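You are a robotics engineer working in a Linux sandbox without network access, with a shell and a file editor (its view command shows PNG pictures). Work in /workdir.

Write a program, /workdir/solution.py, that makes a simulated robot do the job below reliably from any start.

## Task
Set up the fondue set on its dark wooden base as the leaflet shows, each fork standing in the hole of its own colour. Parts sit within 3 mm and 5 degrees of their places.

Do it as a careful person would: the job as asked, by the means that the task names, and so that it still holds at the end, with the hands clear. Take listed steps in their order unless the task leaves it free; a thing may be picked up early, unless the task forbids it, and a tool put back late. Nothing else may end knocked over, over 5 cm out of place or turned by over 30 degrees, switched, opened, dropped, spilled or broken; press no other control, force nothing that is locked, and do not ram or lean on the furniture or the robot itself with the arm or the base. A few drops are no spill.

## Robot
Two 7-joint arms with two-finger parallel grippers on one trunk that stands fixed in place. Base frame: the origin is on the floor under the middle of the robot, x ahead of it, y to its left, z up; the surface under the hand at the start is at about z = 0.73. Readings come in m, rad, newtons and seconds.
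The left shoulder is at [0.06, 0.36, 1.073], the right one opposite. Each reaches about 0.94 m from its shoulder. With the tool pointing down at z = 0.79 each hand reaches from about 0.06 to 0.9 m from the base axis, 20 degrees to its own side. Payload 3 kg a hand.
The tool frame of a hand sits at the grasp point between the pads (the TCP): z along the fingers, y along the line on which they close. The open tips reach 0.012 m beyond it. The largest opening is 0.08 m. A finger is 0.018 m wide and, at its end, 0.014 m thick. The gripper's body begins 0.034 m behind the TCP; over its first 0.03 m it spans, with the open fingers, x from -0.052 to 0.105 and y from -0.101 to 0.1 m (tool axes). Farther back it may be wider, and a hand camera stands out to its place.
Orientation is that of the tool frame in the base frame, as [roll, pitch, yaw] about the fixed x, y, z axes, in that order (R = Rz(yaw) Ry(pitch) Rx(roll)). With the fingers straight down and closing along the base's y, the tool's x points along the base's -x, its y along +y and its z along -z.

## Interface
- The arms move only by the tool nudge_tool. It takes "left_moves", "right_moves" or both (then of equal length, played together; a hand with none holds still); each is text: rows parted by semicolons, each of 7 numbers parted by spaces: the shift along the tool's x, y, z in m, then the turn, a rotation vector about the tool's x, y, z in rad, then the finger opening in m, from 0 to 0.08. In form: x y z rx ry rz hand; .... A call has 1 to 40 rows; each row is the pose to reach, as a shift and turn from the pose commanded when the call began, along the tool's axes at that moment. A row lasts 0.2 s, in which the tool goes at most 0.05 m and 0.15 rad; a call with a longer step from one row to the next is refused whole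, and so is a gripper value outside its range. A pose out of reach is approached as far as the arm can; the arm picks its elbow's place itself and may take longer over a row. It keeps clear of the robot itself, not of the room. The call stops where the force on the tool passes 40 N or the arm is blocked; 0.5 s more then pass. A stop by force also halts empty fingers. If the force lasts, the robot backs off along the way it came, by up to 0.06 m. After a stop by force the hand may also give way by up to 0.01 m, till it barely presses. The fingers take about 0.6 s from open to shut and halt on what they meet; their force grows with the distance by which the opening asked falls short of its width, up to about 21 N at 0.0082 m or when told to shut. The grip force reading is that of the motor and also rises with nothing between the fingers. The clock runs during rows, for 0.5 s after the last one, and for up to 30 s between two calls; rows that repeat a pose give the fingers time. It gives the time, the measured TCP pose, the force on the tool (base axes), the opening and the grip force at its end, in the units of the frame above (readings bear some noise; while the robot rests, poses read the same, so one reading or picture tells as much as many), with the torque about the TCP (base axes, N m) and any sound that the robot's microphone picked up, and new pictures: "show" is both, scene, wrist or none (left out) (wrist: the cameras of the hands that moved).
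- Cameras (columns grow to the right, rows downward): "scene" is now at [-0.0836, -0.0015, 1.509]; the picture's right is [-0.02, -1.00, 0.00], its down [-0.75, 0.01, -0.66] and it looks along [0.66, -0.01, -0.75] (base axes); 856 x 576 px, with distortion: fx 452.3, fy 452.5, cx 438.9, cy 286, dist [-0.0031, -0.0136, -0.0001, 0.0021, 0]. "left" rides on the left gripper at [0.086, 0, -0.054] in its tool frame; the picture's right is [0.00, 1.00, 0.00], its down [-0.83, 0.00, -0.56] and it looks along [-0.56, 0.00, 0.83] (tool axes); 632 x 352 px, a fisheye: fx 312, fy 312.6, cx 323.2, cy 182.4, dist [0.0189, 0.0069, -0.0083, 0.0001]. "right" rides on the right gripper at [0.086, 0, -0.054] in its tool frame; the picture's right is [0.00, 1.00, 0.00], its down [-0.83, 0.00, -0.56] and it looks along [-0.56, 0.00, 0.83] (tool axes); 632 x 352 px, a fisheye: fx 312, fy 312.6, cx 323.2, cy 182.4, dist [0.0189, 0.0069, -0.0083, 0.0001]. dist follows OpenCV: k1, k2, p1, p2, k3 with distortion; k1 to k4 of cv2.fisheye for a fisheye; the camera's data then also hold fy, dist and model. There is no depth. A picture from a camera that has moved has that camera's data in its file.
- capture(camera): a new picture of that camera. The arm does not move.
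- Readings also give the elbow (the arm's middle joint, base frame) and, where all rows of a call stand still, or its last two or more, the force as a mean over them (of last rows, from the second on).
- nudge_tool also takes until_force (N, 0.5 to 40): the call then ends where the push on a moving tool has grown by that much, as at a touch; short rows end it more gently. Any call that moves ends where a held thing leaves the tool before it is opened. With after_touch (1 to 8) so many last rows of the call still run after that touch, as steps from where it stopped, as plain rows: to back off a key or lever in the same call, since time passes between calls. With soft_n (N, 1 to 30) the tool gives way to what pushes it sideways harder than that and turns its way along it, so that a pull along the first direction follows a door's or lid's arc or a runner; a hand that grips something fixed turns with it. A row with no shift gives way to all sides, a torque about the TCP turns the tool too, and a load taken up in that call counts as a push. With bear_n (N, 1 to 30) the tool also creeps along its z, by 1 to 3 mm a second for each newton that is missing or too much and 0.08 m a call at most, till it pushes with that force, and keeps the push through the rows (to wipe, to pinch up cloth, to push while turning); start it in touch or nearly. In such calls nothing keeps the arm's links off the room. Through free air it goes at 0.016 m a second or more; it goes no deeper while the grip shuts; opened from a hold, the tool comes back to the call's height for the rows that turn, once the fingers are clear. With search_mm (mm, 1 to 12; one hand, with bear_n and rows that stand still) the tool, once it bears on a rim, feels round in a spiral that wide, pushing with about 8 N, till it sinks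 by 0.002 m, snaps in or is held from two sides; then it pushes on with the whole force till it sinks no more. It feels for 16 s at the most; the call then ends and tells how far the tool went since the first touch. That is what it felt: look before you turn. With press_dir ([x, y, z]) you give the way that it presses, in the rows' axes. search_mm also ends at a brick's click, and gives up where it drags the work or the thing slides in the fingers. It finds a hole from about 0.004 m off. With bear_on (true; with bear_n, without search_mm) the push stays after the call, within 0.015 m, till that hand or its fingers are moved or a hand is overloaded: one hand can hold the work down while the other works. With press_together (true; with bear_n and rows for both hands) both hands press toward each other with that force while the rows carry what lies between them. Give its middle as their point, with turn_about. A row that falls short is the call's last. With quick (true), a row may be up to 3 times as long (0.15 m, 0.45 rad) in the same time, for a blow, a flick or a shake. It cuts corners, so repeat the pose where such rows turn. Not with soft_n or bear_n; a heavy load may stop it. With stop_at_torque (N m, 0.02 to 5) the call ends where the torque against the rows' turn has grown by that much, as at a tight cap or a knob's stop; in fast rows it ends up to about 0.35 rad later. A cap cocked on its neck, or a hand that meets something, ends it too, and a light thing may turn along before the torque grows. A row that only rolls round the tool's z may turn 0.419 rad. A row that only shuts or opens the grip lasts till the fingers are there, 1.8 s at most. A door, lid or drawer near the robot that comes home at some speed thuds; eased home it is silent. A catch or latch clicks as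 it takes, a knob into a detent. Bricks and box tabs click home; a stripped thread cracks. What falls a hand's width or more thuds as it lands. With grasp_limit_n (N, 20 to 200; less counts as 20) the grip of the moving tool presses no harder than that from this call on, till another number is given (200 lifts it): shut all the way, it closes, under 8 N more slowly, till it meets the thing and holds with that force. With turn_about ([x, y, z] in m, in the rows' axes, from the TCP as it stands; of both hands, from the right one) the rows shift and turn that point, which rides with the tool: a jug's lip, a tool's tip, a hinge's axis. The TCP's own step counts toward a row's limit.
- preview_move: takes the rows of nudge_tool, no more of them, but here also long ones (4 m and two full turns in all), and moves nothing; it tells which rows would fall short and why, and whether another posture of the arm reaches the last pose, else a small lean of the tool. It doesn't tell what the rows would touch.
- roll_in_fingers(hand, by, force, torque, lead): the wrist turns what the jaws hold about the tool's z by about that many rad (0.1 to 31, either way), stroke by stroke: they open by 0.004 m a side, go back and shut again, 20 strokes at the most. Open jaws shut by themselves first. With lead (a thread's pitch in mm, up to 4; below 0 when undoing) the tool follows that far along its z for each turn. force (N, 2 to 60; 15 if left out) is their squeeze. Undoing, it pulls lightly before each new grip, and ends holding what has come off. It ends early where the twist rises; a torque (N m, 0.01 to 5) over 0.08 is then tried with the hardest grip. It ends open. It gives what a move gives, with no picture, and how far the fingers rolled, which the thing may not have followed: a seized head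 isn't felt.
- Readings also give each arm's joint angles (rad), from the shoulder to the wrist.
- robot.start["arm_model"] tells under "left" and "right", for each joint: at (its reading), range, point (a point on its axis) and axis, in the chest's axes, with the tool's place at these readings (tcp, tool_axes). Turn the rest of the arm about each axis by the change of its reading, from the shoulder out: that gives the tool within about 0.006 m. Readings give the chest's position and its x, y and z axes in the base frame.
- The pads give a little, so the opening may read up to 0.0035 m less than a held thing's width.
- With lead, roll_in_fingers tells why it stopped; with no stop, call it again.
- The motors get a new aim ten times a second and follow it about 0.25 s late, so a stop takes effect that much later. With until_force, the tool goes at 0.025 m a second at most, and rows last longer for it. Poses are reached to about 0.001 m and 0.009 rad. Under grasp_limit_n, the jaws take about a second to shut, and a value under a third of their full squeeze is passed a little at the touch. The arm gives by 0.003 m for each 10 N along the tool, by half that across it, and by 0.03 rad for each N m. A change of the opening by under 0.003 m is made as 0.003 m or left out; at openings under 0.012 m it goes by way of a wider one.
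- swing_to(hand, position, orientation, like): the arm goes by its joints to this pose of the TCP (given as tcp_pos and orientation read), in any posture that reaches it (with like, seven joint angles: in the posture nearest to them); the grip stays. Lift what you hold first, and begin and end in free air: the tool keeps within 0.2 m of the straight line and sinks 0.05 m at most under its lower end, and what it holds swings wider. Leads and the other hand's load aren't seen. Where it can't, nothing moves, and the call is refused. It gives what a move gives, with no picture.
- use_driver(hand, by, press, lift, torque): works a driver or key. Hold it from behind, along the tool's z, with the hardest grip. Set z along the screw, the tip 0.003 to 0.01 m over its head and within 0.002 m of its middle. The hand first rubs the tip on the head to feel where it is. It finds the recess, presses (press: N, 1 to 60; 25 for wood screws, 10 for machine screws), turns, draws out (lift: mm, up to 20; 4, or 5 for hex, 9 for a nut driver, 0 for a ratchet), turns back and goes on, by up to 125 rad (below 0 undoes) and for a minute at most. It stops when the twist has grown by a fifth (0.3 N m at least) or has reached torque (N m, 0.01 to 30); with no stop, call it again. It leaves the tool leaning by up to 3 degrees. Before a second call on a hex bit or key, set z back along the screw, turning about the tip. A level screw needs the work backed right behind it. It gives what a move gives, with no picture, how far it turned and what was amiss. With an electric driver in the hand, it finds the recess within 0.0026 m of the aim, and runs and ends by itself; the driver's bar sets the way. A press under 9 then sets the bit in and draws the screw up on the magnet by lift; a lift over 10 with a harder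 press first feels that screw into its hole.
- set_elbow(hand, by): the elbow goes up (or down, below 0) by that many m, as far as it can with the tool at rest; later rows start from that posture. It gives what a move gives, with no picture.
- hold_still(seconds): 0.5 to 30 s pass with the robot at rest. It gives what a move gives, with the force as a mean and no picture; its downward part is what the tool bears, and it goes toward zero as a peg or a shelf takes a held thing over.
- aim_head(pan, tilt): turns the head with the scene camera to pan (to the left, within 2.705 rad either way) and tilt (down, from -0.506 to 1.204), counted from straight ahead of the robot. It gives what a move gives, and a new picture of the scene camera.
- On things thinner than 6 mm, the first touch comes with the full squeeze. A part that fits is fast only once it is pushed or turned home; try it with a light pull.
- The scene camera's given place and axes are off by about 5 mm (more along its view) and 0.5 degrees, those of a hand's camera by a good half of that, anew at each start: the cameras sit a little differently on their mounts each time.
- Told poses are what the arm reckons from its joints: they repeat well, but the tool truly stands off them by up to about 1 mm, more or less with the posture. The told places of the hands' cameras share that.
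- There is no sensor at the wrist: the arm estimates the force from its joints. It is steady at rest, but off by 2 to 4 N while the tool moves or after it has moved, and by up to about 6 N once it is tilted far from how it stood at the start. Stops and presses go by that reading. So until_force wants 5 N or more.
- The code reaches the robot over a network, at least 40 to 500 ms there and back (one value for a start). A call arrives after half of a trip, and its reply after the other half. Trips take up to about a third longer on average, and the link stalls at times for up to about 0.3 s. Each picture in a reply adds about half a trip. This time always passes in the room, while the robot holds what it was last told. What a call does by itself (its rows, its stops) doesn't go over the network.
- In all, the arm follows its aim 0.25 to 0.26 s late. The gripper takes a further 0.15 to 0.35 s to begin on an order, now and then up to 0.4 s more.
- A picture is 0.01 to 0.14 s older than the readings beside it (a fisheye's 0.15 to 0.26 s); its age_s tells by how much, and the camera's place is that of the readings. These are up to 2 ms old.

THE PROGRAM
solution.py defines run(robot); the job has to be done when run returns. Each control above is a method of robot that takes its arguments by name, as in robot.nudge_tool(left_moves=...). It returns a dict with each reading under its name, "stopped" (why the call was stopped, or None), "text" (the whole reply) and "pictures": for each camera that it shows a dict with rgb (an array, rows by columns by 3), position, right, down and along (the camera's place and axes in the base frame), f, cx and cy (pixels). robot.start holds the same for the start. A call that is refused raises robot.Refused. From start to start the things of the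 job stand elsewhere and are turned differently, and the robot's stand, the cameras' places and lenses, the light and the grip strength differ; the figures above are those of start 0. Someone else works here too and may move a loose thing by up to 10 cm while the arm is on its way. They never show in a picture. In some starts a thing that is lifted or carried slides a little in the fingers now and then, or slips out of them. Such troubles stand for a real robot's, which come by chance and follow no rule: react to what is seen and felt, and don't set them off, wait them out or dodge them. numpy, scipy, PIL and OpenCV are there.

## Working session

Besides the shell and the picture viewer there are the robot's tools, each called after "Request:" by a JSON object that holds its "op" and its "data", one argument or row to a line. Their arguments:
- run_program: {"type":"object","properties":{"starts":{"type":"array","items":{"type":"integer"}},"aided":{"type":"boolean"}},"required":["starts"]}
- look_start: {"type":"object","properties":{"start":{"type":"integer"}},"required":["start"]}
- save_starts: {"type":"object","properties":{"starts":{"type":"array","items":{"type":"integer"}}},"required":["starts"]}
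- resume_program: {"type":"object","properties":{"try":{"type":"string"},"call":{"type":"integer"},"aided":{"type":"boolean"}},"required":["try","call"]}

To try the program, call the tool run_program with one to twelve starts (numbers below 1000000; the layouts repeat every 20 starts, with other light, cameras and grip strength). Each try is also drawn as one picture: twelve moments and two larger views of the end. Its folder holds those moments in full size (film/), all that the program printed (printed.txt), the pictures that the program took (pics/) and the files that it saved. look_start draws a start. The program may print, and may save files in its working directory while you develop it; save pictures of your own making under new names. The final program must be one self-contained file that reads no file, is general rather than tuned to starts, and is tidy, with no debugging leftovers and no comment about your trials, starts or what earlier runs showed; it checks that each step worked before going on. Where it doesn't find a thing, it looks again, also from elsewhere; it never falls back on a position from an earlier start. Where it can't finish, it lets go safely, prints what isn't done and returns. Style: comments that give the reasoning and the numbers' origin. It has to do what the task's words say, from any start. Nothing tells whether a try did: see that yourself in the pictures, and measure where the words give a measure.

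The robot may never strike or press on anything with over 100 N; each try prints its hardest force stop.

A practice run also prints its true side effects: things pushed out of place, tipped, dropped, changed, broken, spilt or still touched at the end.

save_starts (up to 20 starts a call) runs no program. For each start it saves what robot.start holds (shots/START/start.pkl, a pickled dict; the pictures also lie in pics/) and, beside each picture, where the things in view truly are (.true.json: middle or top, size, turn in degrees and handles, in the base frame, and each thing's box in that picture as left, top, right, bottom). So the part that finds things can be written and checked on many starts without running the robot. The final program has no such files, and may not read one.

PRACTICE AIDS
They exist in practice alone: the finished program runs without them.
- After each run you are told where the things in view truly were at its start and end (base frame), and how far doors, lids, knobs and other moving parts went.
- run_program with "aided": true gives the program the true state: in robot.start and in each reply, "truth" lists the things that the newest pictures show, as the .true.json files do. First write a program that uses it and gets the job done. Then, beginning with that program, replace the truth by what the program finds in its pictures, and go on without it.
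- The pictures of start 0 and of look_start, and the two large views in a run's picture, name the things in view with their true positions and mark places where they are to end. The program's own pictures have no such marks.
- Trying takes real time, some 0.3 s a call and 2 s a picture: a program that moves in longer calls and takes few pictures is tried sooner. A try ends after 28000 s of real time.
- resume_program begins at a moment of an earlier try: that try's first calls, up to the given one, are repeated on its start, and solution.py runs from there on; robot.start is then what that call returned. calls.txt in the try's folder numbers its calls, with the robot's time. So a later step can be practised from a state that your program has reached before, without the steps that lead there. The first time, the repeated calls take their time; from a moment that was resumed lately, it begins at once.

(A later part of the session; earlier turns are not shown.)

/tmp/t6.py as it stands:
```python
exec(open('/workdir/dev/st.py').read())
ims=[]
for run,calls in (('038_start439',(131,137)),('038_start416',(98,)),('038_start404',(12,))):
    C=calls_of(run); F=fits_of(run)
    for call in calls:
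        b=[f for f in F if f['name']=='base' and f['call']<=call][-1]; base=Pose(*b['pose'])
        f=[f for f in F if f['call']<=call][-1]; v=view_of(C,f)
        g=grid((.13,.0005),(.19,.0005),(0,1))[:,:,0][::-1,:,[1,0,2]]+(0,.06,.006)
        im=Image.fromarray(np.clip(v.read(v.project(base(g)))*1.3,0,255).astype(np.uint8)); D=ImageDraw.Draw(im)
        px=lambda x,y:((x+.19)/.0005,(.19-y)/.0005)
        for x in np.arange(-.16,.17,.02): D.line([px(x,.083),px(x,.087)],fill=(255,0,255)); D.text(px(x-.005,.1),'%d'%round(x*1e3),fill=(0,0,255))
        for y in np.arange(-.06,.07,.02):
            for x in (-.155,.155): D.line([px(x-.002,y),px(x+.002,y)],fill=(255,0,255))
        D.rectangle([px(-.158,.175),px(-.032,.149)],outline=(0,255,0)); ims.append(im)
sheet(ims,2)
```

```bash
cd /workdir; sed -n 295,314p src/20_space.py; sed -n 1,120p src/30_kit.py; cat /tmp/gen.py; timeout 300 python /tmp/t6.py
```

```text
        shanks = [(0.01, side * (self.width / 2 + y), z) for side in (1, -1)
                  for y, z in np.linspace((0.011, -0.016), (0.019, -0.027), 6)]
        self.cast = self.cast * view.balance(shanks, np.ones(3))
        # The mount is off by some 3 mm and 0.25 degrees, and more along the line of sight.
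        guess = Guess(Pose(), [0.003, 0.003, 0.004, 0.004, 0.004, 0.004], CAMERA_MOUNT)
        fit = search([view], lambda eye: pads, guess)
        if fit.support > self.mount_support:
            self.mount_error = CAMERA_MOUNT.inv() @ fit.pose.inv() @ CAMERA_MOUNT
            self.mount_support = fit.support

    def score(self, heights, p, R, *openings):
        """How well the arm can stand at many tool poses: the least of its ease and of the
        clearances of fingers (at these openings), hand and wrist, each 1 where ample."""
        score = Posture(self, p, R).ease
        for skin, ample in (*((fingers(opening).points(0.007), AMPLE_FINGERS) for opening in openings),
                            (HAND_SKIN, AMPLE_HAND), (None, AMPLE_WRIST)):
            ok = score > 0
            points = Posture(self, p[ok], R[ok]).skin() if skin is None else carried(skin, p[ok], R[ok])
            score[ok] = np.minimum(score[ok], heights.room(points, ample))
        return score


# ---------------------------------------------------------------------------------------------
# The kit. Sizes were measured in close views and by touch. Each part's frame has its origin in
# the middle of its underside and z along its axis; the base's x runs along its length.
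# ---------------------------------------------------------------------------------------------

DECK, BLOCK_TOP, BOARD_THICKNESS = 0.020, 0.045, 0.009
FORK_HOLES = np.array([[x, y, BLOCK_TOP] for x in (-0.127, 0.127) for y in (0.05, 0.0, -0.05)])
LEG_HOLES = np.array([0.059 * heading(a) + DECK * Z for a in np.radians([90, 210, 330])])
PAINT_RADIUS, FORK_HOLE_RADIUS, LEG_HOLE_RADIUS = 0.013, 0.006, 0.0041
# Against the wood, brass has less blue for its green, the red enamel less green for its red, and
# paper more blue for its red.
GOLD_INSIDE, RED_INSIDE, PALE_INSIDE = unit([[0, -0.6, 1], [-0.5, 1, 0.3], [0.4, 0, -1]])
FINE = 0.002                    # spacing of the points that fill the height map

# The base lies in a nest of battens on the parts board, which also bears the racks and rails.
BOARD = ((-0.42, -0.093, -BOARD_THICKNESS), (0.42, 0.217, 0.0))
BLOCKS = (((-0.145, -0.075, 0), (-0.109, 0.075, BLOCK_TOP)),
          ((0.109, -0.075, 0), (0.145, 0.075, BLOCK_TOP)))
FORK_RACK = ((0.167, 0.139, 0), (0.413, 0.165, 0.030))
LEG_RACK = ((-0.158, 0.149, 0), (-0.032, 0.175, 0.011))
FIXTURES = Solid(boxes=[
    BOARD, *BLOCKS, FORK_RACK, LEG_RACK, ((-0.145, -0.075, 0), (0.145, 0.075, DECK)),
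    ((-0.155, -0.085, 0), (0.155, 0.085, 0.006)),
    ((-0.369, -0.088, 0), (-0.361, 0.052, 0.008)), ((-0.299, -0.088, 0), (-0.291, 0.052, 0.008))])
FIXTURE_SURFACE = FIXTURES.points(FINE)
BARE_BOARD, BOARD_COLOUR = np.linspace((-0.2, 0.11, 0), (0.41, 0.11, 0), 60), (1.0, 0.86, 0.67)
FORK_SLOTS = np.array([[0.1853 + 0.042 * i, 0.1521, 0.0] for i in range(6)])
LEG_SLOTS = np.array([[-0.05 - 0.045 * i, 0.1626, 0.003] for i in range(3)])

BASE_MARKS = Edges.join(
    [circle(PAINT_RADIUS, BLOCK_TOP, BRIGHT_INSIDE, 24, hole) for hole in FORK_HOLES]
    + [circle(FORK_HOLE_RADIUS, BLOCK_TOP, DARK_INSIDE, 16, hole) for hole in FORK_HOLES]
    + [circle(LEG_HOLE_RADIUS, DECK, DARK_INSIDE, 16, hole) for hole in LEG_HOLES])
RACK_MARKS = Edges.join(
    [circle(0.0056, FORK_RACK[1][2], DARK_INSIDE, 16, slot) for slot in FORK_SLOTS]
    + [circle(LEG_HOLE_RADIUS, LEG_RACK[1][2], DARK_INSIDE, 16, slot) for slot in LEG_SLOTS])


def base_marks(eye):
    """The paint rings and holes, which give the base's pose finely from close by."""
    return BASE_MARKS


def all_marks(eye):
    """With the racks' holes as well, for work at the racks."""
    return Edges.join([BASE_MARKS, RACK_MARKS])


def at_racks(pose):
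    return pose.p[1] > FORK_RACK[0][1]


def base_outline(eye):
    """What shows of the base and its board from afar; it tells their two ends apart."""
    return Edges.join([BASE_MARKS, box_outline(*BOARD, eye, ANY, 0.02)]
                      + [box_outline(*block, eye, DARK_INSIDE, 0.01) for block in BLOCKS])


# The leaflet is a sheet that leans back on two ribs and a foot plate; y points to its reader.
LEAFLET_HALF, LEAFLET_DEPTH, LEAFLET_HEIGHT, LEAFLET_RIDGE = 0.21, 0.0965, 0.268, -0.0575
LEAFLET = Solid(boxes=[
    ((-LEAFLET_HALF, np.interp(z, (0, LEAFLET_HEIGHT), (-LEAFLET_DEPTH, LEAFLET_RIDGE - 0.004)), z),
     (LEAFLET_HALF, np.interp(z, (0, LEAFLET_HEIGHT), (LEAFLET_DEPTH, LEAFLET_RIDGE)),
      z + LEAFLET_HEIGHT / 20)) for z in np.arange(20) * LEAFLET_HEIGHT / 20])
LEAFLET_SURFACE = LEAFLET.points(FINE)


def leaflet_outline(eye):
    """The sheet's top and sides, and its foot (from the front) or the plate's (from behind)."""
    top, front, back = (np.array([0, y, z]) for y, z in (
        (LEAFLET_RIDGE, LEAFLET_HEIGHT), (LEAFLET_DEPTH, 0), (-LEAFLET_DEPTH, 0.002)))
    side, from_behind = LEAFLET_HALF * X, eye[1] < 0
    foot = back if from_behind else front
    pieces = [line(top - side, top + side, Z, PALE_INSIDE, 24),
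              line(foot - side, foot + side, -Z, PALE_INSIDE, 24)]
    for end in (side, -side):
        pieces.append(line(top + end, front + end, end, PALE_INSIDE, 20))
        pieces.append(line(back + end, front + end, end, PALE_INSIDE, 20 * from_behind))
    return Edges.join(pieces)


GREY = (0.57, 1.5)              # blue over red of a colourless thing, even if it mirrors the wood
AIMED_MISFIT = 0.67             # a third of the job's tolerance is kept in hand for errors of sight
UPSET = 0.12                    # three times the tilt that a socket allows a rod


class Part(Solid):
    """One part of the set: its shape, its look and how it is held. Its seat and its likeliest
    pose are in the base's frame; it has no pose while it is held or before it is first found."""

    shape = ()                  # tubes, and boxes if any
    circles = ()                # (radius, height) of those that show from afar; a rod has none
    patch = ()                  # (radius, height) of circles on which its colour is read
    blueness = (0.0, np.inf)    # the range of its blue as a share of its red
    stands_at = 0.0             # how far over the board it is laid out
    period = 0.0                # the turn after which it looks and fits the same; 0 if round
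    grip_radius = 0.0           # where the TCP stands: 0 on the axis, else astride a wall
    grip_height = 0.0
    widths = ()                 # the least and the most that the fingers read when they hold it
    opening = FULL_OPENING
    leans = (-45, 45)           # the hand's least and greatest lean on it, in degrees
    over_flange = False         # whether the finger tips stand just above a part of it
    sink = 0.0                  # how far it goes into what holds it
    sockets = ()                # for a rod, the places where it can stand
    spins = (0.0,)              # the turns that it may make as the pads shut on it
    top_shows = True            # whether a picture tells how high it is between the pads

    def __init__(self, pose=None):
        super().__init__(*self.shape)
        self.name = type(self).__name__.lower()
        self.surface, self.skin = self.points(FINE), self.points(0.008)
        self.height, self.radius = self.surface[:, 2].max(), self.tubes[:, 1].max()
        self.middle = self.height / 2 * Z
        self.patch_points = np.concatenate([ring_points(r, z, 24) for r, z in self.patch])
        self.pose, self.lost = pose, pose is None
        self.fallen = False                     # whether it is a rod that is in no socket
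        self.located = False                    # whether such a rod has been seen from two sides
        self.missed_at = []                     # where it was last upright, before a search for it
exec(open('/workdir/dev/sim.py').read())
rng=np.random.default_rng(int(args[0])); out=[]
for i in range(int(args[1])):
    n,k,job,f=fall(rng,args[2]); out.append((n,k,'?',f.pose.p,f.pose.R))
pickle.dump(out,open('/workdir/dev/pool_%s.pkl'%args[2],'wb'))
```

```bash
cd /workdir; cat src/60_job.py | sed -n 1,340p
```

```text
# ---------------------------------------------------------------------------------------------
# The job
# ---------------------------------------------------------------------------------------------

PARK = np.array([0.42, 0.62, 1.12])     # beside the head camera's picture, and over everything
PARK_JOINTS = [-0.6, -0.4, 0.0, 2.3, 0.0, 1.0, 0.0]     # facing there, with no roll in the arm
HEAD_AIMS = ((0.0, 0.85), (0.45, 0.85), (-0.45, 0.85), (0.0, 0.6), (0.0, 1.1))      # pan, tilt
# Spots on and round the board, a little closer together than a hand camera sees from 0.3 m.
LOOKOUTS = grid((0.5, 0.25), (0.25, 0.25), (0, 1)).reshape(-1, 3) + (0, 0.1, 0)
ATTEMPTS = 8
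LEAST_SCORE = 0.15              # a grip with less of the ample room is worth moving forks for
# How a part may hang off its last known pose, about the TCP, with y along the line on which the
# pads close and z along the part: gripped as it was seen, gripped after a mishap, or after
# sliding down and swinging.
IN_FINGERS = (0.0025, 0.001, 0.0, 0.025, 0.05, 0.03)
ASKEW = (0.005, 0.001, 0.0, 0.025, 0.08, 0.03)
SLID = (0.002, 0.001, 0.003, 0.025, 0.08, 0.03)
SLIDE_ROOM = 0.03               # about the pads' length: the most that a part can slide and stay


class Job:
    def __init__(self, robot):
        self.robot = robot
        self.arms = [Arm(robot, side) for side in ("left", "right")]
        self.table = None
        self.head_error, self.head_cast = Pose(), np.ones(3)
        self.base_seen_by = None
        self.steps = []

    # Getting about

    def park(self, arm):
        side = -arm.mirror
        goal = Pose(PARK * (1, side, 1), tool_turn(0.6 * side))
        if np.linalg.norm(arm.pose.p - goal.p) > 0.03:
            # Until the table has been seen, all is taken as full up to the parking height.
            heights = self.table.heights() if self.table else HeightMap(PARK[2] - 0.03)
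            # The arm's limits are reckoned with a margin, which this way out may use up.
            arm.run(plan_route(arm, heights, goal, least_ease=-np.inf))
            arm.straighten(PARK_JOINTS)

    def other(self, arm):
        return self.arms[arm is self.arms[0]]

    def travel(self, arm, goal, part=None):
        """Takes a hand, with the part that it holds, to `goal` and gives its view there."""
        self.park(self.other(arm))
        if arm.twisted and not part:
            self.park(arm)
        arm.raise_elbow()
        # The part is given room to slide down on the way.
        load = part and part.in_hand(part.skin) - (SLIDE_ROOM - AMPLE_UNDER_WAY[1]) * arm.pose.R[2]
        return arm.follow(plan_route(arm, self.table.heights(), goal, load))

    # Looking

    def head_view(self, aim=None):
        for arm in self.arms:
            self.park(arm)
        if aim:
            self.robot.aim_head(pan=aim[0], tilt=aim[1])
            self.robot.hold_still(seconds=0.5)
        view = View(self.robot.capture(camera="scene")["pictures"]["scene"], self.head_cast)
        view.pose = view.pose @ self.head_error
        return view

    def hand_view(self, place, distance, arms=None, slant=0.6, facing=0 * Z):
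        """A hand camera's view of a place in the base's frame; an upright hand's slant is 0.6."""
        heights, place = self.table.heights(), self.table.base(place)
        return self.travel(*plan_viewpoint(arms or self.arms, heights, place, distance, slant, facing))

    def survey(self):
        """Finds the base and all parts, turning the head if the base doesn't show."""
        for arm in self.arms:
            arm.calibrate()
            self.park(arm)
            arm.calibrate()
        for aim in (None, *HEAD_AIMS):
            view = self.head_view(aim)
            fit = find_base(view)
            if fit.support > 0.52 and self.take_stock(view, fit.pose):
                return
        raise Trouble("the base was not found")

    def take_stock(self, view, base):
        """Notes what the head camera shows; tells whether a close look confirms the base."""
        self.head_cast = self.head_cast * view.balance(base(BARE_BOARD), BOARD_COLOUR)
        table = self.table = Table(base, find_leaflet(view, base))
        # The racks are fixed to the board. Each rod is looked at before it is taken.
        table.parts = [Leg(Pose(slot)) for slot in LEG_SLOTS] + [Fork(Pose(slot)) for slot in FORK_SLOTS]
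        for kind in (Crown, Ring, Collar, Pot, Cup):
            table.parts.append(kind())
            table.find(view, table.parts[-1])
        table.note_clutter(view)
        close = self.hand_view(BLOCK_TOP * Z, 0.25).behind(table.screens(FIXTURES))
        fit = search([close], base_marks, Guess(base, BASE_FROM_AFAR))
        if fit.support > 0.5:
            self.head_error = view.pose.inv() @ fit.pose @ base.inv() @ view.pose
            table.base = fit.pose
        return fit.support > 0.5

    def check_board(self):
        """The board lies loose, so a collision may have dragged it, with all that is on it."""
        table, view = self.table, self.head_view()
        fit, bar = find_base(view), rate(view, base_outline, table.base).support + 0.15
        moved = np.linalg.norm(fit.pose(FORK_HOLES) - table.base(FORK_HOLES), axis=1).max()
        if moved > 0.006 and fit.support > max(bar, 0.4):
            table.leaflet, table.base = fit.pose.inv() @ table.base @ table.leaflet, fit.pose
            table.note_clutter(view)
            self.refit_base(self.hand_view(BLOCK_TOP * Z, 0.3), BASE_FROM_AFAR)

    def refit_base(self, view, sigma=BASE_FROM_NEAR, marks=base_marks):
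        """Sets the base where this view shows it. What is then measured against it in the same
        view is free of the errors of that arm and camera."""
        table = self.table
        guess = Guess(upright(table.base.p, table.base.yaw), sigma)
        fit = search([view.behind(table.screens(FIXTURES))], marks, guess)
        if fit.support > 0.5 and fit.in_view > 0.08:
            table.base, self.base_seen_by = fit.pose, view.arm

    def inspect(self, view, part, anywhere=True):
        """Measures a part in a close view, where it should be or else anywhere; tells whether
        it is there."""
        table = self.table
        if part.seat and part.is_near(part.seat):
            self.refit_base(view)
        fit = table.measure(view, part, part.pose)
        # A round part that was dropped can match fairly at a wrong tilt, so all others are tried.
        sure = table.note(part, fit) and (fit.support > 0.7 or not (part.circles and part.dropped_at))
        return table.find(view, part) if anywhere and not sure else not part.lost

    def confirm(self, part):
        """Takes a close look at a part seen from afar, where one thing can pass for another. One
        picture tells a thin thing's distance poorly, so a lying rod is seen from two sides."""
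        def look(arms, other_sight):
            across = unit(np.cross((base @ part.pose).axis, other_sight)) * part.lies
            return self.hand_view(part.pose(spot), 0.25, arms, facing=across)

        base, spot = self.table.base, part.barrel_middle if part.lies else part.middle
        part.lost = True                        # so the hand keeps well above it
        # The nearer arm has the more room to get round it.
        nearer = min(self.arms, key=lambda arm: np.linalg.norm(base(part.pose(spot)) - arm.shoulder))
        for _ in range(3):
            first = look([nearer] if part.lies else self.arms, Z)
            if not (self.inspect(first, part) and part.lies):
                break
            second = look([first.arm], base(part.pose(spot)) - first.pose.p)
            if self.table.locate(part, first, second):
                break
        return not part.lost

    def seek(self, part):
        """Looks for a lost part where it was last, from the head, and then all round there,
        straight down so as to see into the gaps between things."""
        last = part.pose(part.middle) if part.pose else np.mean(BOARD, 0)
        spots = sorted(LOOKOUTS, key=lambda spot: np.linalg.norm(spot - last))
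        looks = [partial(self.hand_view, last, 0.3), self.head_view]
        looks += [partial(self.hand_view, spot, 0.3, slant=0) for spot in (last, *spots)]
        decoys = []
        for look in looks:
            with suppress(Trouble):
                if self.table.find(look(), part, decoys):
                    decoys.append(self.table.base(part.pose(part.middle)))
                    if self.confirm(part):
                        return
        part.tries += ATTEMPTS // 2
        raise Trouble(f"the {part.name} was not found")

    def review(self, parts):
        """Measures again parts that were in their seats, in as few views as will show them. One
        that is covered even in its own view is taken to be still there."""
        def is_seen(part):
            sight = rate(view.behind(table.screens(part)), part.outline, table.base @ part.pose)
            return sight.in_view > 0.3 and self.inspect(view, part, anywhere=False)

        table = self.table
        while parts:
            view = self.hand_view(parts[0].pose(parts[0].middle), 0.3)
            parts = [part for part in parts if not is_seen(part) and part is not parts[0]]

    def assign_forks(self):
        """Gives each fork the hole whose paint is nearest to its handle's hue."""
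        table, forks = self.table, self.table.of(Fork)
        view = self.hand_view(FORK_SLOTS.mean(0) + 0.06 * Z, 0.3)
        for fork in forks:
            for distance in (None, 0.2, 0.25):
                if distance:
                    view = self.hand_view(fork.pose(0.06 * Z), distance)
                fit = table.measure(view, fork, fork.pose)
                if table.note(fork, fit):
                    fork.tint = tint_of(fork.colour_in(view.behind(table.screens(fork)), fit.pose))
                    break
        view = self.hand_view(BLOCK_TOP * Z, 0.25)
        self.refit_base(view)
        paints = []
        for hole in FORK_HOLES:
            ring = ring_points(0.0095, BLOCK_TOP, 24, hole)
            colours = view.behind(table.screens()).colours(table.base(ring))
            if len(colours) < 8:
                colours = self.hand_view(hole, 0.2).colours(table.base(ring))
            paints.append(tint_of(np.median(colours, 0)))
        hues = unit([np.zeros(3) if fork.lost else fork.tint for fork in forks])
        for fork, hole in zip(forks, linear_sum_assignment(hues @ unit(paints).T, maximize=True)[1]):
            fork.seat = Pose(FORK_HOLES[hole] - fork.sink * Z)
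            if fork.lost:                       # it will be sought by the colour that is left over
                fork.tint = paints[hole]

    # Handling

    def plan_onward(self, sources, heights):
        """The transfer of a part toward its seat by one of these sets of grips. A rod may be stood
        in another socket on the way, for another grip to take it on; best in a rack or near its seat."""
        table, part = self.table, sources[0].part
        stages = sorted(table.vacant(part),
                        key=lambda pose: abs(pose.p[0] - part.seat.p[0]) - at_racks(pose))
        return plan_transfer(sources, self.arms, heights, table.base @ part.aim,
                             [table.base @ pose for pose in stages])

    def plan(self, part, without=(), over=None):
        """How to take a part from where it is: as if the parts `without` were not there, or with
        the arm that is `over` it."""
        heights, poses = self.table.heights(part, *without), part.readings(self.table.base @ part.pose)
        arms, at_hand = [over] if over else self.arms, bool(over)
        plans = [self.plan_onward([Grips(arm, heights, part, pose, part.askew, at_hand=at_hand)
                                   for arm in arms for pose in poses], heights)]
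        if part.lies:
            # Its turn about its axis doesn't matter to a side grip, so two readings will do.
            meetings = {arm: held_up(arm, part) for arm in arms}
            plans.append(plan_sideways(heights, part, poses[:2], meetings, True, at_hand))
            # Where it lies too awkwardly to be handed over, it is first laid in the open.
            if max(plan.score for plan in plans) < LEAST_SCORE:
                places = {arm: self.table.open_places(arm, part) for arm in arms}
                if any(places.values()):
                    plans.append(plan_sideways(heights, part, poses[:1], places, False, at_hand, SKEWS))
        return max(plans, key=lambda plan: plan.merit)

    def stand(self, part, place):
        """Takes a part to a place other than its seat, where thrice the tolerance will do."""
        seat, tries = part.seat, part.tries
        part.seat, part.tries, part.allowed = place, 0, 3.0
        try:
            self.assemble([part])
            part.tries = tries
        finally:
            part.seat, part.allowed = seat, AIMED_MISFIT

    def make_room(self, part):
        """Where the tall forks keep the hand from a loose part, stands the nearest ones elsewhere
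        for a while. Tells whether it did."""
        table = self.table
        if isinstance(part, Rod) and not part.fallen:
            return False
        forks = sorted((fork for fork in table.of(Fork) if not fork.fallen and not fork.lost),
                       key=lambda fork: np.linalg.norm(fork.pose.p - part.pose.p))[:3]
        count = next((n for n in range(1, len(forks) + 1) if self.plan(part, forks[:n]).score > 0.3), 0)
        for fork in forks[:count]:
            # Not in its own hole, as that step comes later; and far from the part, yet near by.
            sockets = [pose for pose in table.vacant(fork) if np.linalg.norm(pose.p - part.pose.p) > 0.2
                       and all(np.linalg.norm(pose.p - own.seat.p) > 0.01 for own in (fork, part))]
            if not sockets:
                return False
            part.displaced.append((fork, Pose(fork.socket_at(fork.pose).p)))
            self.stand(fork, max(sockets, key=lambda pose: np.linalg.norm(pose.p - part.pose.p)
                                 - 0.9 * np.linalg.norm(pose.p - fork.pose.p)))
        return count > 0

    def draw_out(self, rod):
        """Draws a lying rod toward where it can be gripped; tells whether it did. The rod slides
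        under the fingers about as easily as on the wood, so it may follow only half of the way."""
        base = self.table.base
        drag = rod.lies and rod.drags < 4 and plan_drag(
            self.arms, self.table.heights(rod), rod, base @ rod.pose)
        if not drag:
            return False
        arm, tool, shift = drag
        rod.drags, rod.located = rod.drags + 1, False
        arm.set_opening(0.0)
        self.travel(arm, tool.shifted(STAND_OFF * Z))
        try:
            touched = arm.glide(tool.shifted(-0.006 * Z), 0.003, until_force=6)
            if touched and arm.pose.p[2] < tool.p[2] + 0.005:
                arm.glide(arm.pose.shifted(-0.003 * Z))         # which the arm's give makes 8 N
                arm.glide(arm.pose.shifted(shift), 0.005, until_force=15)
                rod.pose = rod.pose.shifted(0.5 * (arm.pose.p - tool.p) * (1, 1, 0) @ base.R)
        finally:
            arm.glide(arm.pose.shifted(STAND_OFF * Z), 0.01)
        return True

    def take_apart(self, part):
        """Where the set itself, or what fell on it, keeps the hand from a part, takes the last parts
        back to where they were laid out till there is room, and then that one. Tells whether it did."""
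        moved = [other for other in reversed(self.steps)
                 if other is not part and not other.is_near(other.home)]
        poses, seat, part.seat, count = [other.pose for other in moved], part.seat, part.home, 0
        if not part.is_near(part.home) and self.plan(part, moved).score > LEAST_SCORE:
            for n, other in enumerate(moved, 1):
                if count or not self.table.is_free(other, other.home):
                    break
                other.pose = other.home
                count = n * (self.plan(part).score > LEAST_SCORE)
        part.seat = seat
        for other, pose in zip(moved, poses):
            other.pose = pose
        for other in moved[:count] + [part][:count]:
            self.stand(other, other.home)
        return count > 0

    @contextmanager
    def trying(self, plan):
        """Where a grip fails, the part is sought anew and other grips on it are preferred."""
        try:
            yield
        except Trouble:
            plan.part.failed_grips.append(plan.tool)
            plan.part.lost = True
            raise

    def approach(self, part):
        """Brings a hand over a part, where the close view confirms the planned grip."""
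        missed_at = None
        for _ in range(6):
            if part.lies and not part.located and not part.lost:
                self.confirm(part)
            if part.lost:
                self.seek(part)
            plan = self.plan(part)
            if plan.score < LEAST_SCORE and self.make_room(part):
                continue
            if plan.score <= 0:
                if self.draw_out(part):
                    continue
                part.lost = not self.take_apart(part)
                raise Trouble(f"no grip on the {part.name} had room and reach")
            arm = plan.arm
            if isinstance(part, Collar) and arm is not self.base_seen_by:
                # In the hand it will hide the base, so this arm measures that beforehand.
                self.refit_base(self.hand_view(0.1 * Z, 0.3, [arm]))
            arm.set_opening(plan.opening)
```

```bash
cd /workdir; cat src/60_job.py | sed -n 340,660p
```

```text
            arm.set_opening(plan.opening)
            with self.trying(plan):
                view = self.travel(arm, plan.way_in[0])
            # Found again just where this view had missed it, it has not moved: the view is at fault.
            if missed_at and np.linalg.norm(missed_at(part.middle) - part.pose(part.middle)) < 0.003:
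                return plan
            expected = part.pose
            seen = self.inspect(view, part, anywhere=not part.fallen)
            missed_at = None if seen else part.pose
            if seen and not part.is_near(expected):
                self.confirm(part)
            elif seen and (part.located or not part.lies):
                # Each look shifts things a little, so a grip at hand need not be the very best.
                nearby = self.plan(part, over=arm)
                if nearby.score > 0.8 * min(plan.score, 0.4):
                    return nearby
        raise Trouble(f"the {part.name} is not where it seemed to be")

    def grasp(self, plan):
        """Goes into the planned grip and shuts the fingers. A side grip has little of the pads
        on the rod, so it feels for the surface under it."""
        arm, part = plan.arm, plan.part
        way = [arm.pose, *plan.way_in, plan.tool.shifted(-0.004 * plan.sideways * Z)]
        arm.set_opening(plan.opening)
        if arm.run(straight(way, 0.004), until_force=8):
            if np.linalg.norm(arm.pose.p - plan.tool.p) > 0.006 * plan.sideways:
                raise Trouble(f"the fingers met something on the way to the {part.name}")
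            arm.glide(arm.pose.shifted(0.001 * Z))
        arm.set_opening(0.0)
        if not arm.holds(part):
            raise Trouble(f"the fingers closed on {arm.width * 1000:.1f} mm, not on the {part.name}")
        # Wherever the hand has come to stand, the pads bring the part to their middle.
        aside = arm.pose.R[:, 1] * (arm.pose.R[:, 1] @ (arm.pose.p - plan.tool.p))
        part.pose = part.dropped_at = None
        part.gripped = part.in_hand = arm.pose.inv() @ plan.source.shifted(aside)

    def lift(self, plan):
        """Lifts a part clear and makes sure that it hangs well."""
        arm, part = plan.arm, plan.part
        start = arm.pose.shifted(self.table.way_out(arm, part) if plan.sideways else 0)
        goal = start.shifted((part.sink + SLIDE_ROOM) * Z)
        arm.run(straight([arm.pose, start, goal], 0.008) + [goal] * 2, show=True)
        self.see_held(arm, arm.view(), part)
        if np.linalg.norm(part.in_hand.inv().p - part.gripped.inv().p) > 0.008:
            raise Trouble(f"the {part.name} has slid too far in the fingers to be carried")

    def hand_over(self, plan):
        """Holds a rod up for the other hand, which takes it by its top. Gives the transfer by
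        which that hand goes on."""
        table, rod, giver, taker = self.table, plan.part, plan.arm, self.other(plan.arm)
        self.see_held(giver, self.travel(giver, plan.target @ rod.in_hand.inv(), rod), rod)
        pose, hand = giver.pose @ rod.in_hand, [(giver.pose, HAND), (giver.pose, fingers(giver.width))]
        surface = np.concatenate([place(solid.points(FINE)) for place, solid in hand])
        for looks in range(4):
            heights = table.heights()
            plan = self.plan_onward([Grips(taker, heights, rod, reading, askew=True).avoid(surface)
                                     for reading in rod.readings(pose)], heights)
            if plan.score <= 0:
                raise Trouble(f"the other hand has no grip on the {rod.name}")
            # From straight above, the camera would see it end on.
            plan.way_in = [plan.tool.shifted(STAND_OFF * pose.axis), plan.tool]
            if looks > 1 and taker.is_near(plan.way_in[0]):
                break
            taker.set_opening(plan.opening)
            heights.add(np.concatenate([surface, pose(rod.surface)]))
            view = taker.follow(plan_route(taker, heights, plan.way_in[0]))
            fit = fit_rod(view.behind(hand), rod, pose, HELD_UP)
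            pose = fit.pose if fit.support > 0.45 else pose
        try:
            self.grasp(plan)
            giver.set_opening(rod.opening)
        finally:
            # One of the two hands has it now; the other opens and draws back along its fingers.
            empty = taker if giver.holds(rod) else giver
            empty.set_opening(rod.opening)
            empty.glide(empty.pose.shifted(-STAND_OFF * empty.pose.axis), 0.01)
        plan.source = plan.target               # there is no way back from here
        return plan

    def see_held(self, arm, view, part, doubt=0.0):
        """Notes where a held part truly hangs. The last pose stands unless another fits better by
        `doubt`; if the picture doesn't tell, every move toward a seat stops at a touch anyway."""
        if not arm.holds(part):
            raise Trouble(f"the {part.name} slipped out")
        # Each search starts from the grip itself, so that the errors of the looks don't add up.
        pose = arm.pose @ part.gripped
        across = unit(np.cross(arm.pose.R[:, 1], pose.axis))
        frame = Pose(arm.pose.p, np.column_stack([across, np.cross(pose.axis, across), pose.axis]))
        # It can slide till its top is at the finger tips. That is believed only where it fits
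        # clearly better, as the camera looks along that way.
        can_tell = part.top_shows and part.gripped.axis[2] < -0.5
        most = (part.height - part.gripped.inv().p[2] + 0.008) * can_tell
        guesses = [(Guess(spun(pose, turn), ASKEW if part.askew else IN_FINGERS, frame), 0.0)
                   for turn in part.spins]
        guesses += [(Guess(pose.shifted(-slide * Z), SLID, frame), 0.08)
                    for slide in np.arange(0, most, 0.007)]
        last = rate(view, part.outline, arm.pose @ part.in_hand)
        bar = last.merit + doubt
        for guess, handicap in guesses:
            fit = search([view], part.outline, guess)
            # A pose in which it hides most of its own edges fits too easily.
            if fit.merit - handicap > bar and fit.count > last.count / 2 and part.shows(view, fit):
                part.in_hand, bar = arm.pose.inv() @ fit.pose, fit.merit - handicap

    def line_up(self, arm, part, target):
        """Lowers a held part to 4 mm over its place, steering by pictures that show both. Gives
        the tool pose that takes out the last bit of error."""
        for step in range(5):
            view = arm.view()
            # Close over a hole, its rim can pass for the part's lower end, which has an eighth of
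            # a fork's outline; a slide or a swing puts twice as much of it out of place.
            close = self.gap(arm, part, target) < part.sink + SLIDE_ROOM / 2
            self.see_held(arm, view, part, doubt=0.15 * close)
            pose = arm.pose @ part.in_hand
            marks = all_marks if at_racks(target) else base_marks
            self.refit_base(view.behind([(pose, part)]), marks=marks)
            wanted = (self.table.base @ target).shifted((part.sink + (0.004 if step else 0.009)) * Z)
            if not part.period:
                wanted.R = swing(pose.axis, wanted.axis) @ pose.R
            # The wrist sticks and then jumps by 0.01 rad, so turns under that only add noise.
            square = np.linalg.norm(rotvec(wanted.R.T @ pose.R)) < (0.01 if step < 2 else 0.02)
            if square:
                wanted.R = pose.R
            miss = (wanted.p - pose.p) * (1, 1, 0)
            if np.linalg.norm(miss) < 0.0015:
                wanted.p -= 0.3 * miss          # small shifts come out a third too long
            goal = wanted @ part.in_hand.inv()
            if step == 4 or step > 1 and square and np.linalg.norm(miss) < 0.0006:
                return goal
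            # Always arriving from above keeps the joints' play on the same side.
            rows = straight([arm.pose, goal.shifted(0.003 * Z), goal], 0.003)
            if arm.run(rows + [goal] * 2, show=True, until_force=8):
                self.back_off(arm, part, target)
        return arm.pose

    def gap(self, arm, part, target):
        """How far a held part is over a pose in the base's frame."""
        return (arm.pose @ part.in_hand).p[2] - self.table.base(target.p)[2]

    def back_off(self, arm, part, target):
        """After a touch on the rim, which tells how much lower the part hangs than it seemed to."""
        level = self.table.base(target.p)[2] + part.sink
        part.gripped, part.in_hand = (pose.shifted((level - arm.pose(pose.p)[2]) * arm.pose.R[2])
                                      for pose in (part.gripped, part.in_hand))
        arm.glide(arm.pose.shifted(SLIDE_ROOM * Z), 0.006, show=True)

    def lower(self, arm, part, target, hover, offset):
        """Lowers a held part from this far beside `hover` till it bears; tells whether it went in.
        Once its end is 8 mm in, the hand comes over the hole, which sets a swung rod upright."""
        way = [arm.pose] + [hover.shifted(share * offset - depth * Z) for share, depth in (
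            (1, 0.0015), (1, 0.012), (0, 0.016), (0, part.sink + 0.012))]
        if not arm.run(straight(way, 0.0015), until_force=6):
            arm.glide(hover.shifted(0.01 * Z), 0.005)
            raise Trouble(f"nothing is there to bear the {part.name}")
        # From 3 mm down it is past the chamfer and only rubs, which a firmer push overcomes.
        if part.sink / 2 < self.gap(arm, part, target) < part.sink - 0.003:
            arm.glide(arm.pose.shifted(-(part.sink + 0.004) * Z), 0.0015, until_force=14)
        return self.gap(arm, part, target) < part.sink / 2

    def insert(self, arm, part, target):
        """Carries a part to a pose in the base's frame and sets it in there."""
        over = (self.table.base @ target).shifted((part.sink + SLIDE_ROOM) * Z)
        self.travel(arm, over @ part.in_hand.inv(), part)
        # What the camera can't tell well is a swing away from it, of up to 2 degrees. So a part that
        # stays on the rim is tried along the line of sight, in steps that the chamfers will bridge,
        # and then to either side. Offsets are complex: along that line, and across it.
        steps = np.arange(0.0018, 0.003 + 0.035 * part.grip_height, 0.002)
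        sideways = 0.0018 * np.exp(1j * np.radians([60, 240, 120, 300]))
        probes = [0, *np.outer(steps, (1, -1)).flat, *sideways]
        for tries in (1, len(probes)):
            hover = self.line_up(arm, part, target)
            sight = unit(hover.R @ (part.in_hand.p - CAMERA_MOUNT.p) * (1, 1, 0))
            for probe in probes[:tries]:
                offset = probe.real * sight + probe.imag * np.cross(Z, sight)
                if probe:
                    raised = Pose((*arm.pose.p[:2], hover.p[2]), arm.pose.R)
                    arm.run(straight([arm.pose, raised, hover.shifted(offset)], 0.003))
                if self.lower(arm, part, target, hover, offset):
                    arm.glide(arm.pose.shifted(0.001 * Z))      # eases the push before letting go
                    # One that is held askew is set right by the next grip.
                    part.pose = spun(target, part.feel_turn(arm.width))
                    return
            self.back_off(arm, part, target)
        raise Trouble(f"the {part.name} does not go in")

    def put(self, plan, pose):
        """Takes a held part to a pose in the base's frame; a rod held from the side stays over it."""
        arm, part = plan.arm, plan.part
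        if plan.sideways:
            self.travel(arm, self.table.base @ pose.shifted(0.02 * Z) @ part.in_hand.inv(), part)
        else:
            self.insert(arm, part, part.socket_at(pose) or pose)

    def let_go(self, arm, part, places):
        """Opens, draws back and looks where the part is: at that one of these places that it was
        over, or else under the hand. What still hangs in the fingers is first lowered till it
        bears."""
        base = self.table.base
        try:
            if arm.holds(part) and part.pose is None:
                arm.glide(arm.pose.shifted((base.p[2] - arm.pose.p[2]) * Z), 0.003, until_force=6)
        finally:
            if part.pose is None:
                pose, part.askew = base.inv() @ arm.pose @ part.in_hand, True
                under = [place for place in places if np.linalg.norm((place.p - pose.p)[:2]) < 0.02]
                part.pose = under[0] if under else upright(pose.p * (1, 1, 0), pose.yaw)
                part.dropped_at = part.pose
            part.lost = True
            arm.set_opening(arm.opening or max(part.opening, arm.width + 0.004))
            arm.glide(arm.pose.shifted(STAND_OFF * Z), 0.01, show=True)
        self.inspect(arm.view(), part)

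    def carry(self, part):
        """One try at taking a part to its seat; a part that won't go there is put back."""
        plan = self.approach(part)
        if part.misfit < part.allowed:
            return
        base = self.table.base
        places = [base.inv() @ plan.source]
        try:
            with self.trying(plan):
                self.grasp(plan)
            self.lift(plan)
            if plan.to_hand_over:
                plan = self.hand_over(plan)
                self.lift(plan)
            places.append(base.inv() @ plan.target)
            self.put(plan, places[-1])
        except Trouble:
            if part.pose is None and plan.arm.holds(part):
                self.put(plan, base.inv() @ plan.source)
            raise
        finally:
            self.let_go(plan.arm, part, places)

    # The leaflet's steps

    def lay_out_steps(self):
        """Gives each part its seat, and lists them in the leaflet's order."""
        table = self.table
        (cup,), (crown,), (ring,), (pot,), (collar,) = map(table.of, (Cup, Crown, Ring, Pot, Collar))
        legs = table.of(Leg)
        for part, z in ((cup, 0.0097), (crown, 0.0395), (ring, 0.0894), (pot, 0.0930), (collar, 0.1645)):
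            part.seat = Pose(z * Z)
        for leg, hole in zip(legs, LEG_HOLES[::-1]):
            leg.seat = Pose(hole - leg.sink * Z)
        crown.rests_on, ring.rests_on, pot.rests_on, collar.rests_on = [cup], legs, [ring], [pot]
        self.assign_forks()
        # Block by block; in each the far hole first, as a nearer fork would hide it from the hand.
        forks = sorted(table.of(Fork),
                       key=lambda fork: (fork.seat.p[0], -table.base(fork.seat.p * Y)[0]))
        self.steps = [cup, crown, *legs, ring, pot, collar, *forks]
        for part in self.steps:
            part.home = part.home or part.pose

    def take_care(self, part):
        """A mishap may have moved the board, what the part rests on, or one of its kind. A part
        that has come down at its seat hides what is under it, but shows that it is there."""
        self.check_board()
        if not part.rests_on:
            self.review([twin for twin in self.table.of(type(part))
                         if twin is not part and twin.misfit < twin.allowed])
            return
        if part.lost:
            self.seek(part)
        if not part.is_near(part.seat):
            self.review(part.rests_on)

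    def assemble(self, steps):
        """Works on the first of these parts that is not in its seat until there is none."""
        while True:
            part = next((part for part in steps if part.misfit > part.allowed), None)
            if part is None:
                return
            if part.tries >= ATTEMPTS:
                raise Trouble(f"the {part.name} did not get to its place")
            part.tries += 1
            try:
                self.carry(part)
            except Trouble as trouble:
                print(f"{part.name}: {trouble}")
                with suppress(Trouble):
                    self.take_care(part)
            # A third of the tolerance is kept in hand, until a part has passed or had three tries.
            if part.misfit < part.allowed or part.tries >= 3:
                part.allowed = max(part.allowed, 1.0)
            while part.displaced and part.misfit < part.allowed:
                self.stand(*part.displaced.pop())

    def work(self):
        self.survey()
        loose = [part for part in self.table.parts if not isinstance(part, Rod)]
        for part in loose:
            if not part.lost:
                self.confirm(part)
        for part in loose:
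            if part.lost:
                self.seek(part)
        self.lay_out_steps()
        self.assemble(self.steps)
        # A last look at what stands in the open, and at putting right what has moved since.
        self.review(self.table.of((Collar, Fork)))
        self.assemble(self.steps)


def run(robot):
    job = Job(robot)
    try:
        job.work()
    except Trouble as trouble:
        left = [part.name for part in job.steps if part.misfit > 1] or ["all parts"]
        print(f"Not done: {trouble}. Not in place: {', '.join(left)}.")
    for arm in job.arms:
        try:
            job.park(arm)
        except Trouble as trouble:
            print(f"The {arm.side} arm did not get clear: {trouble}")
```

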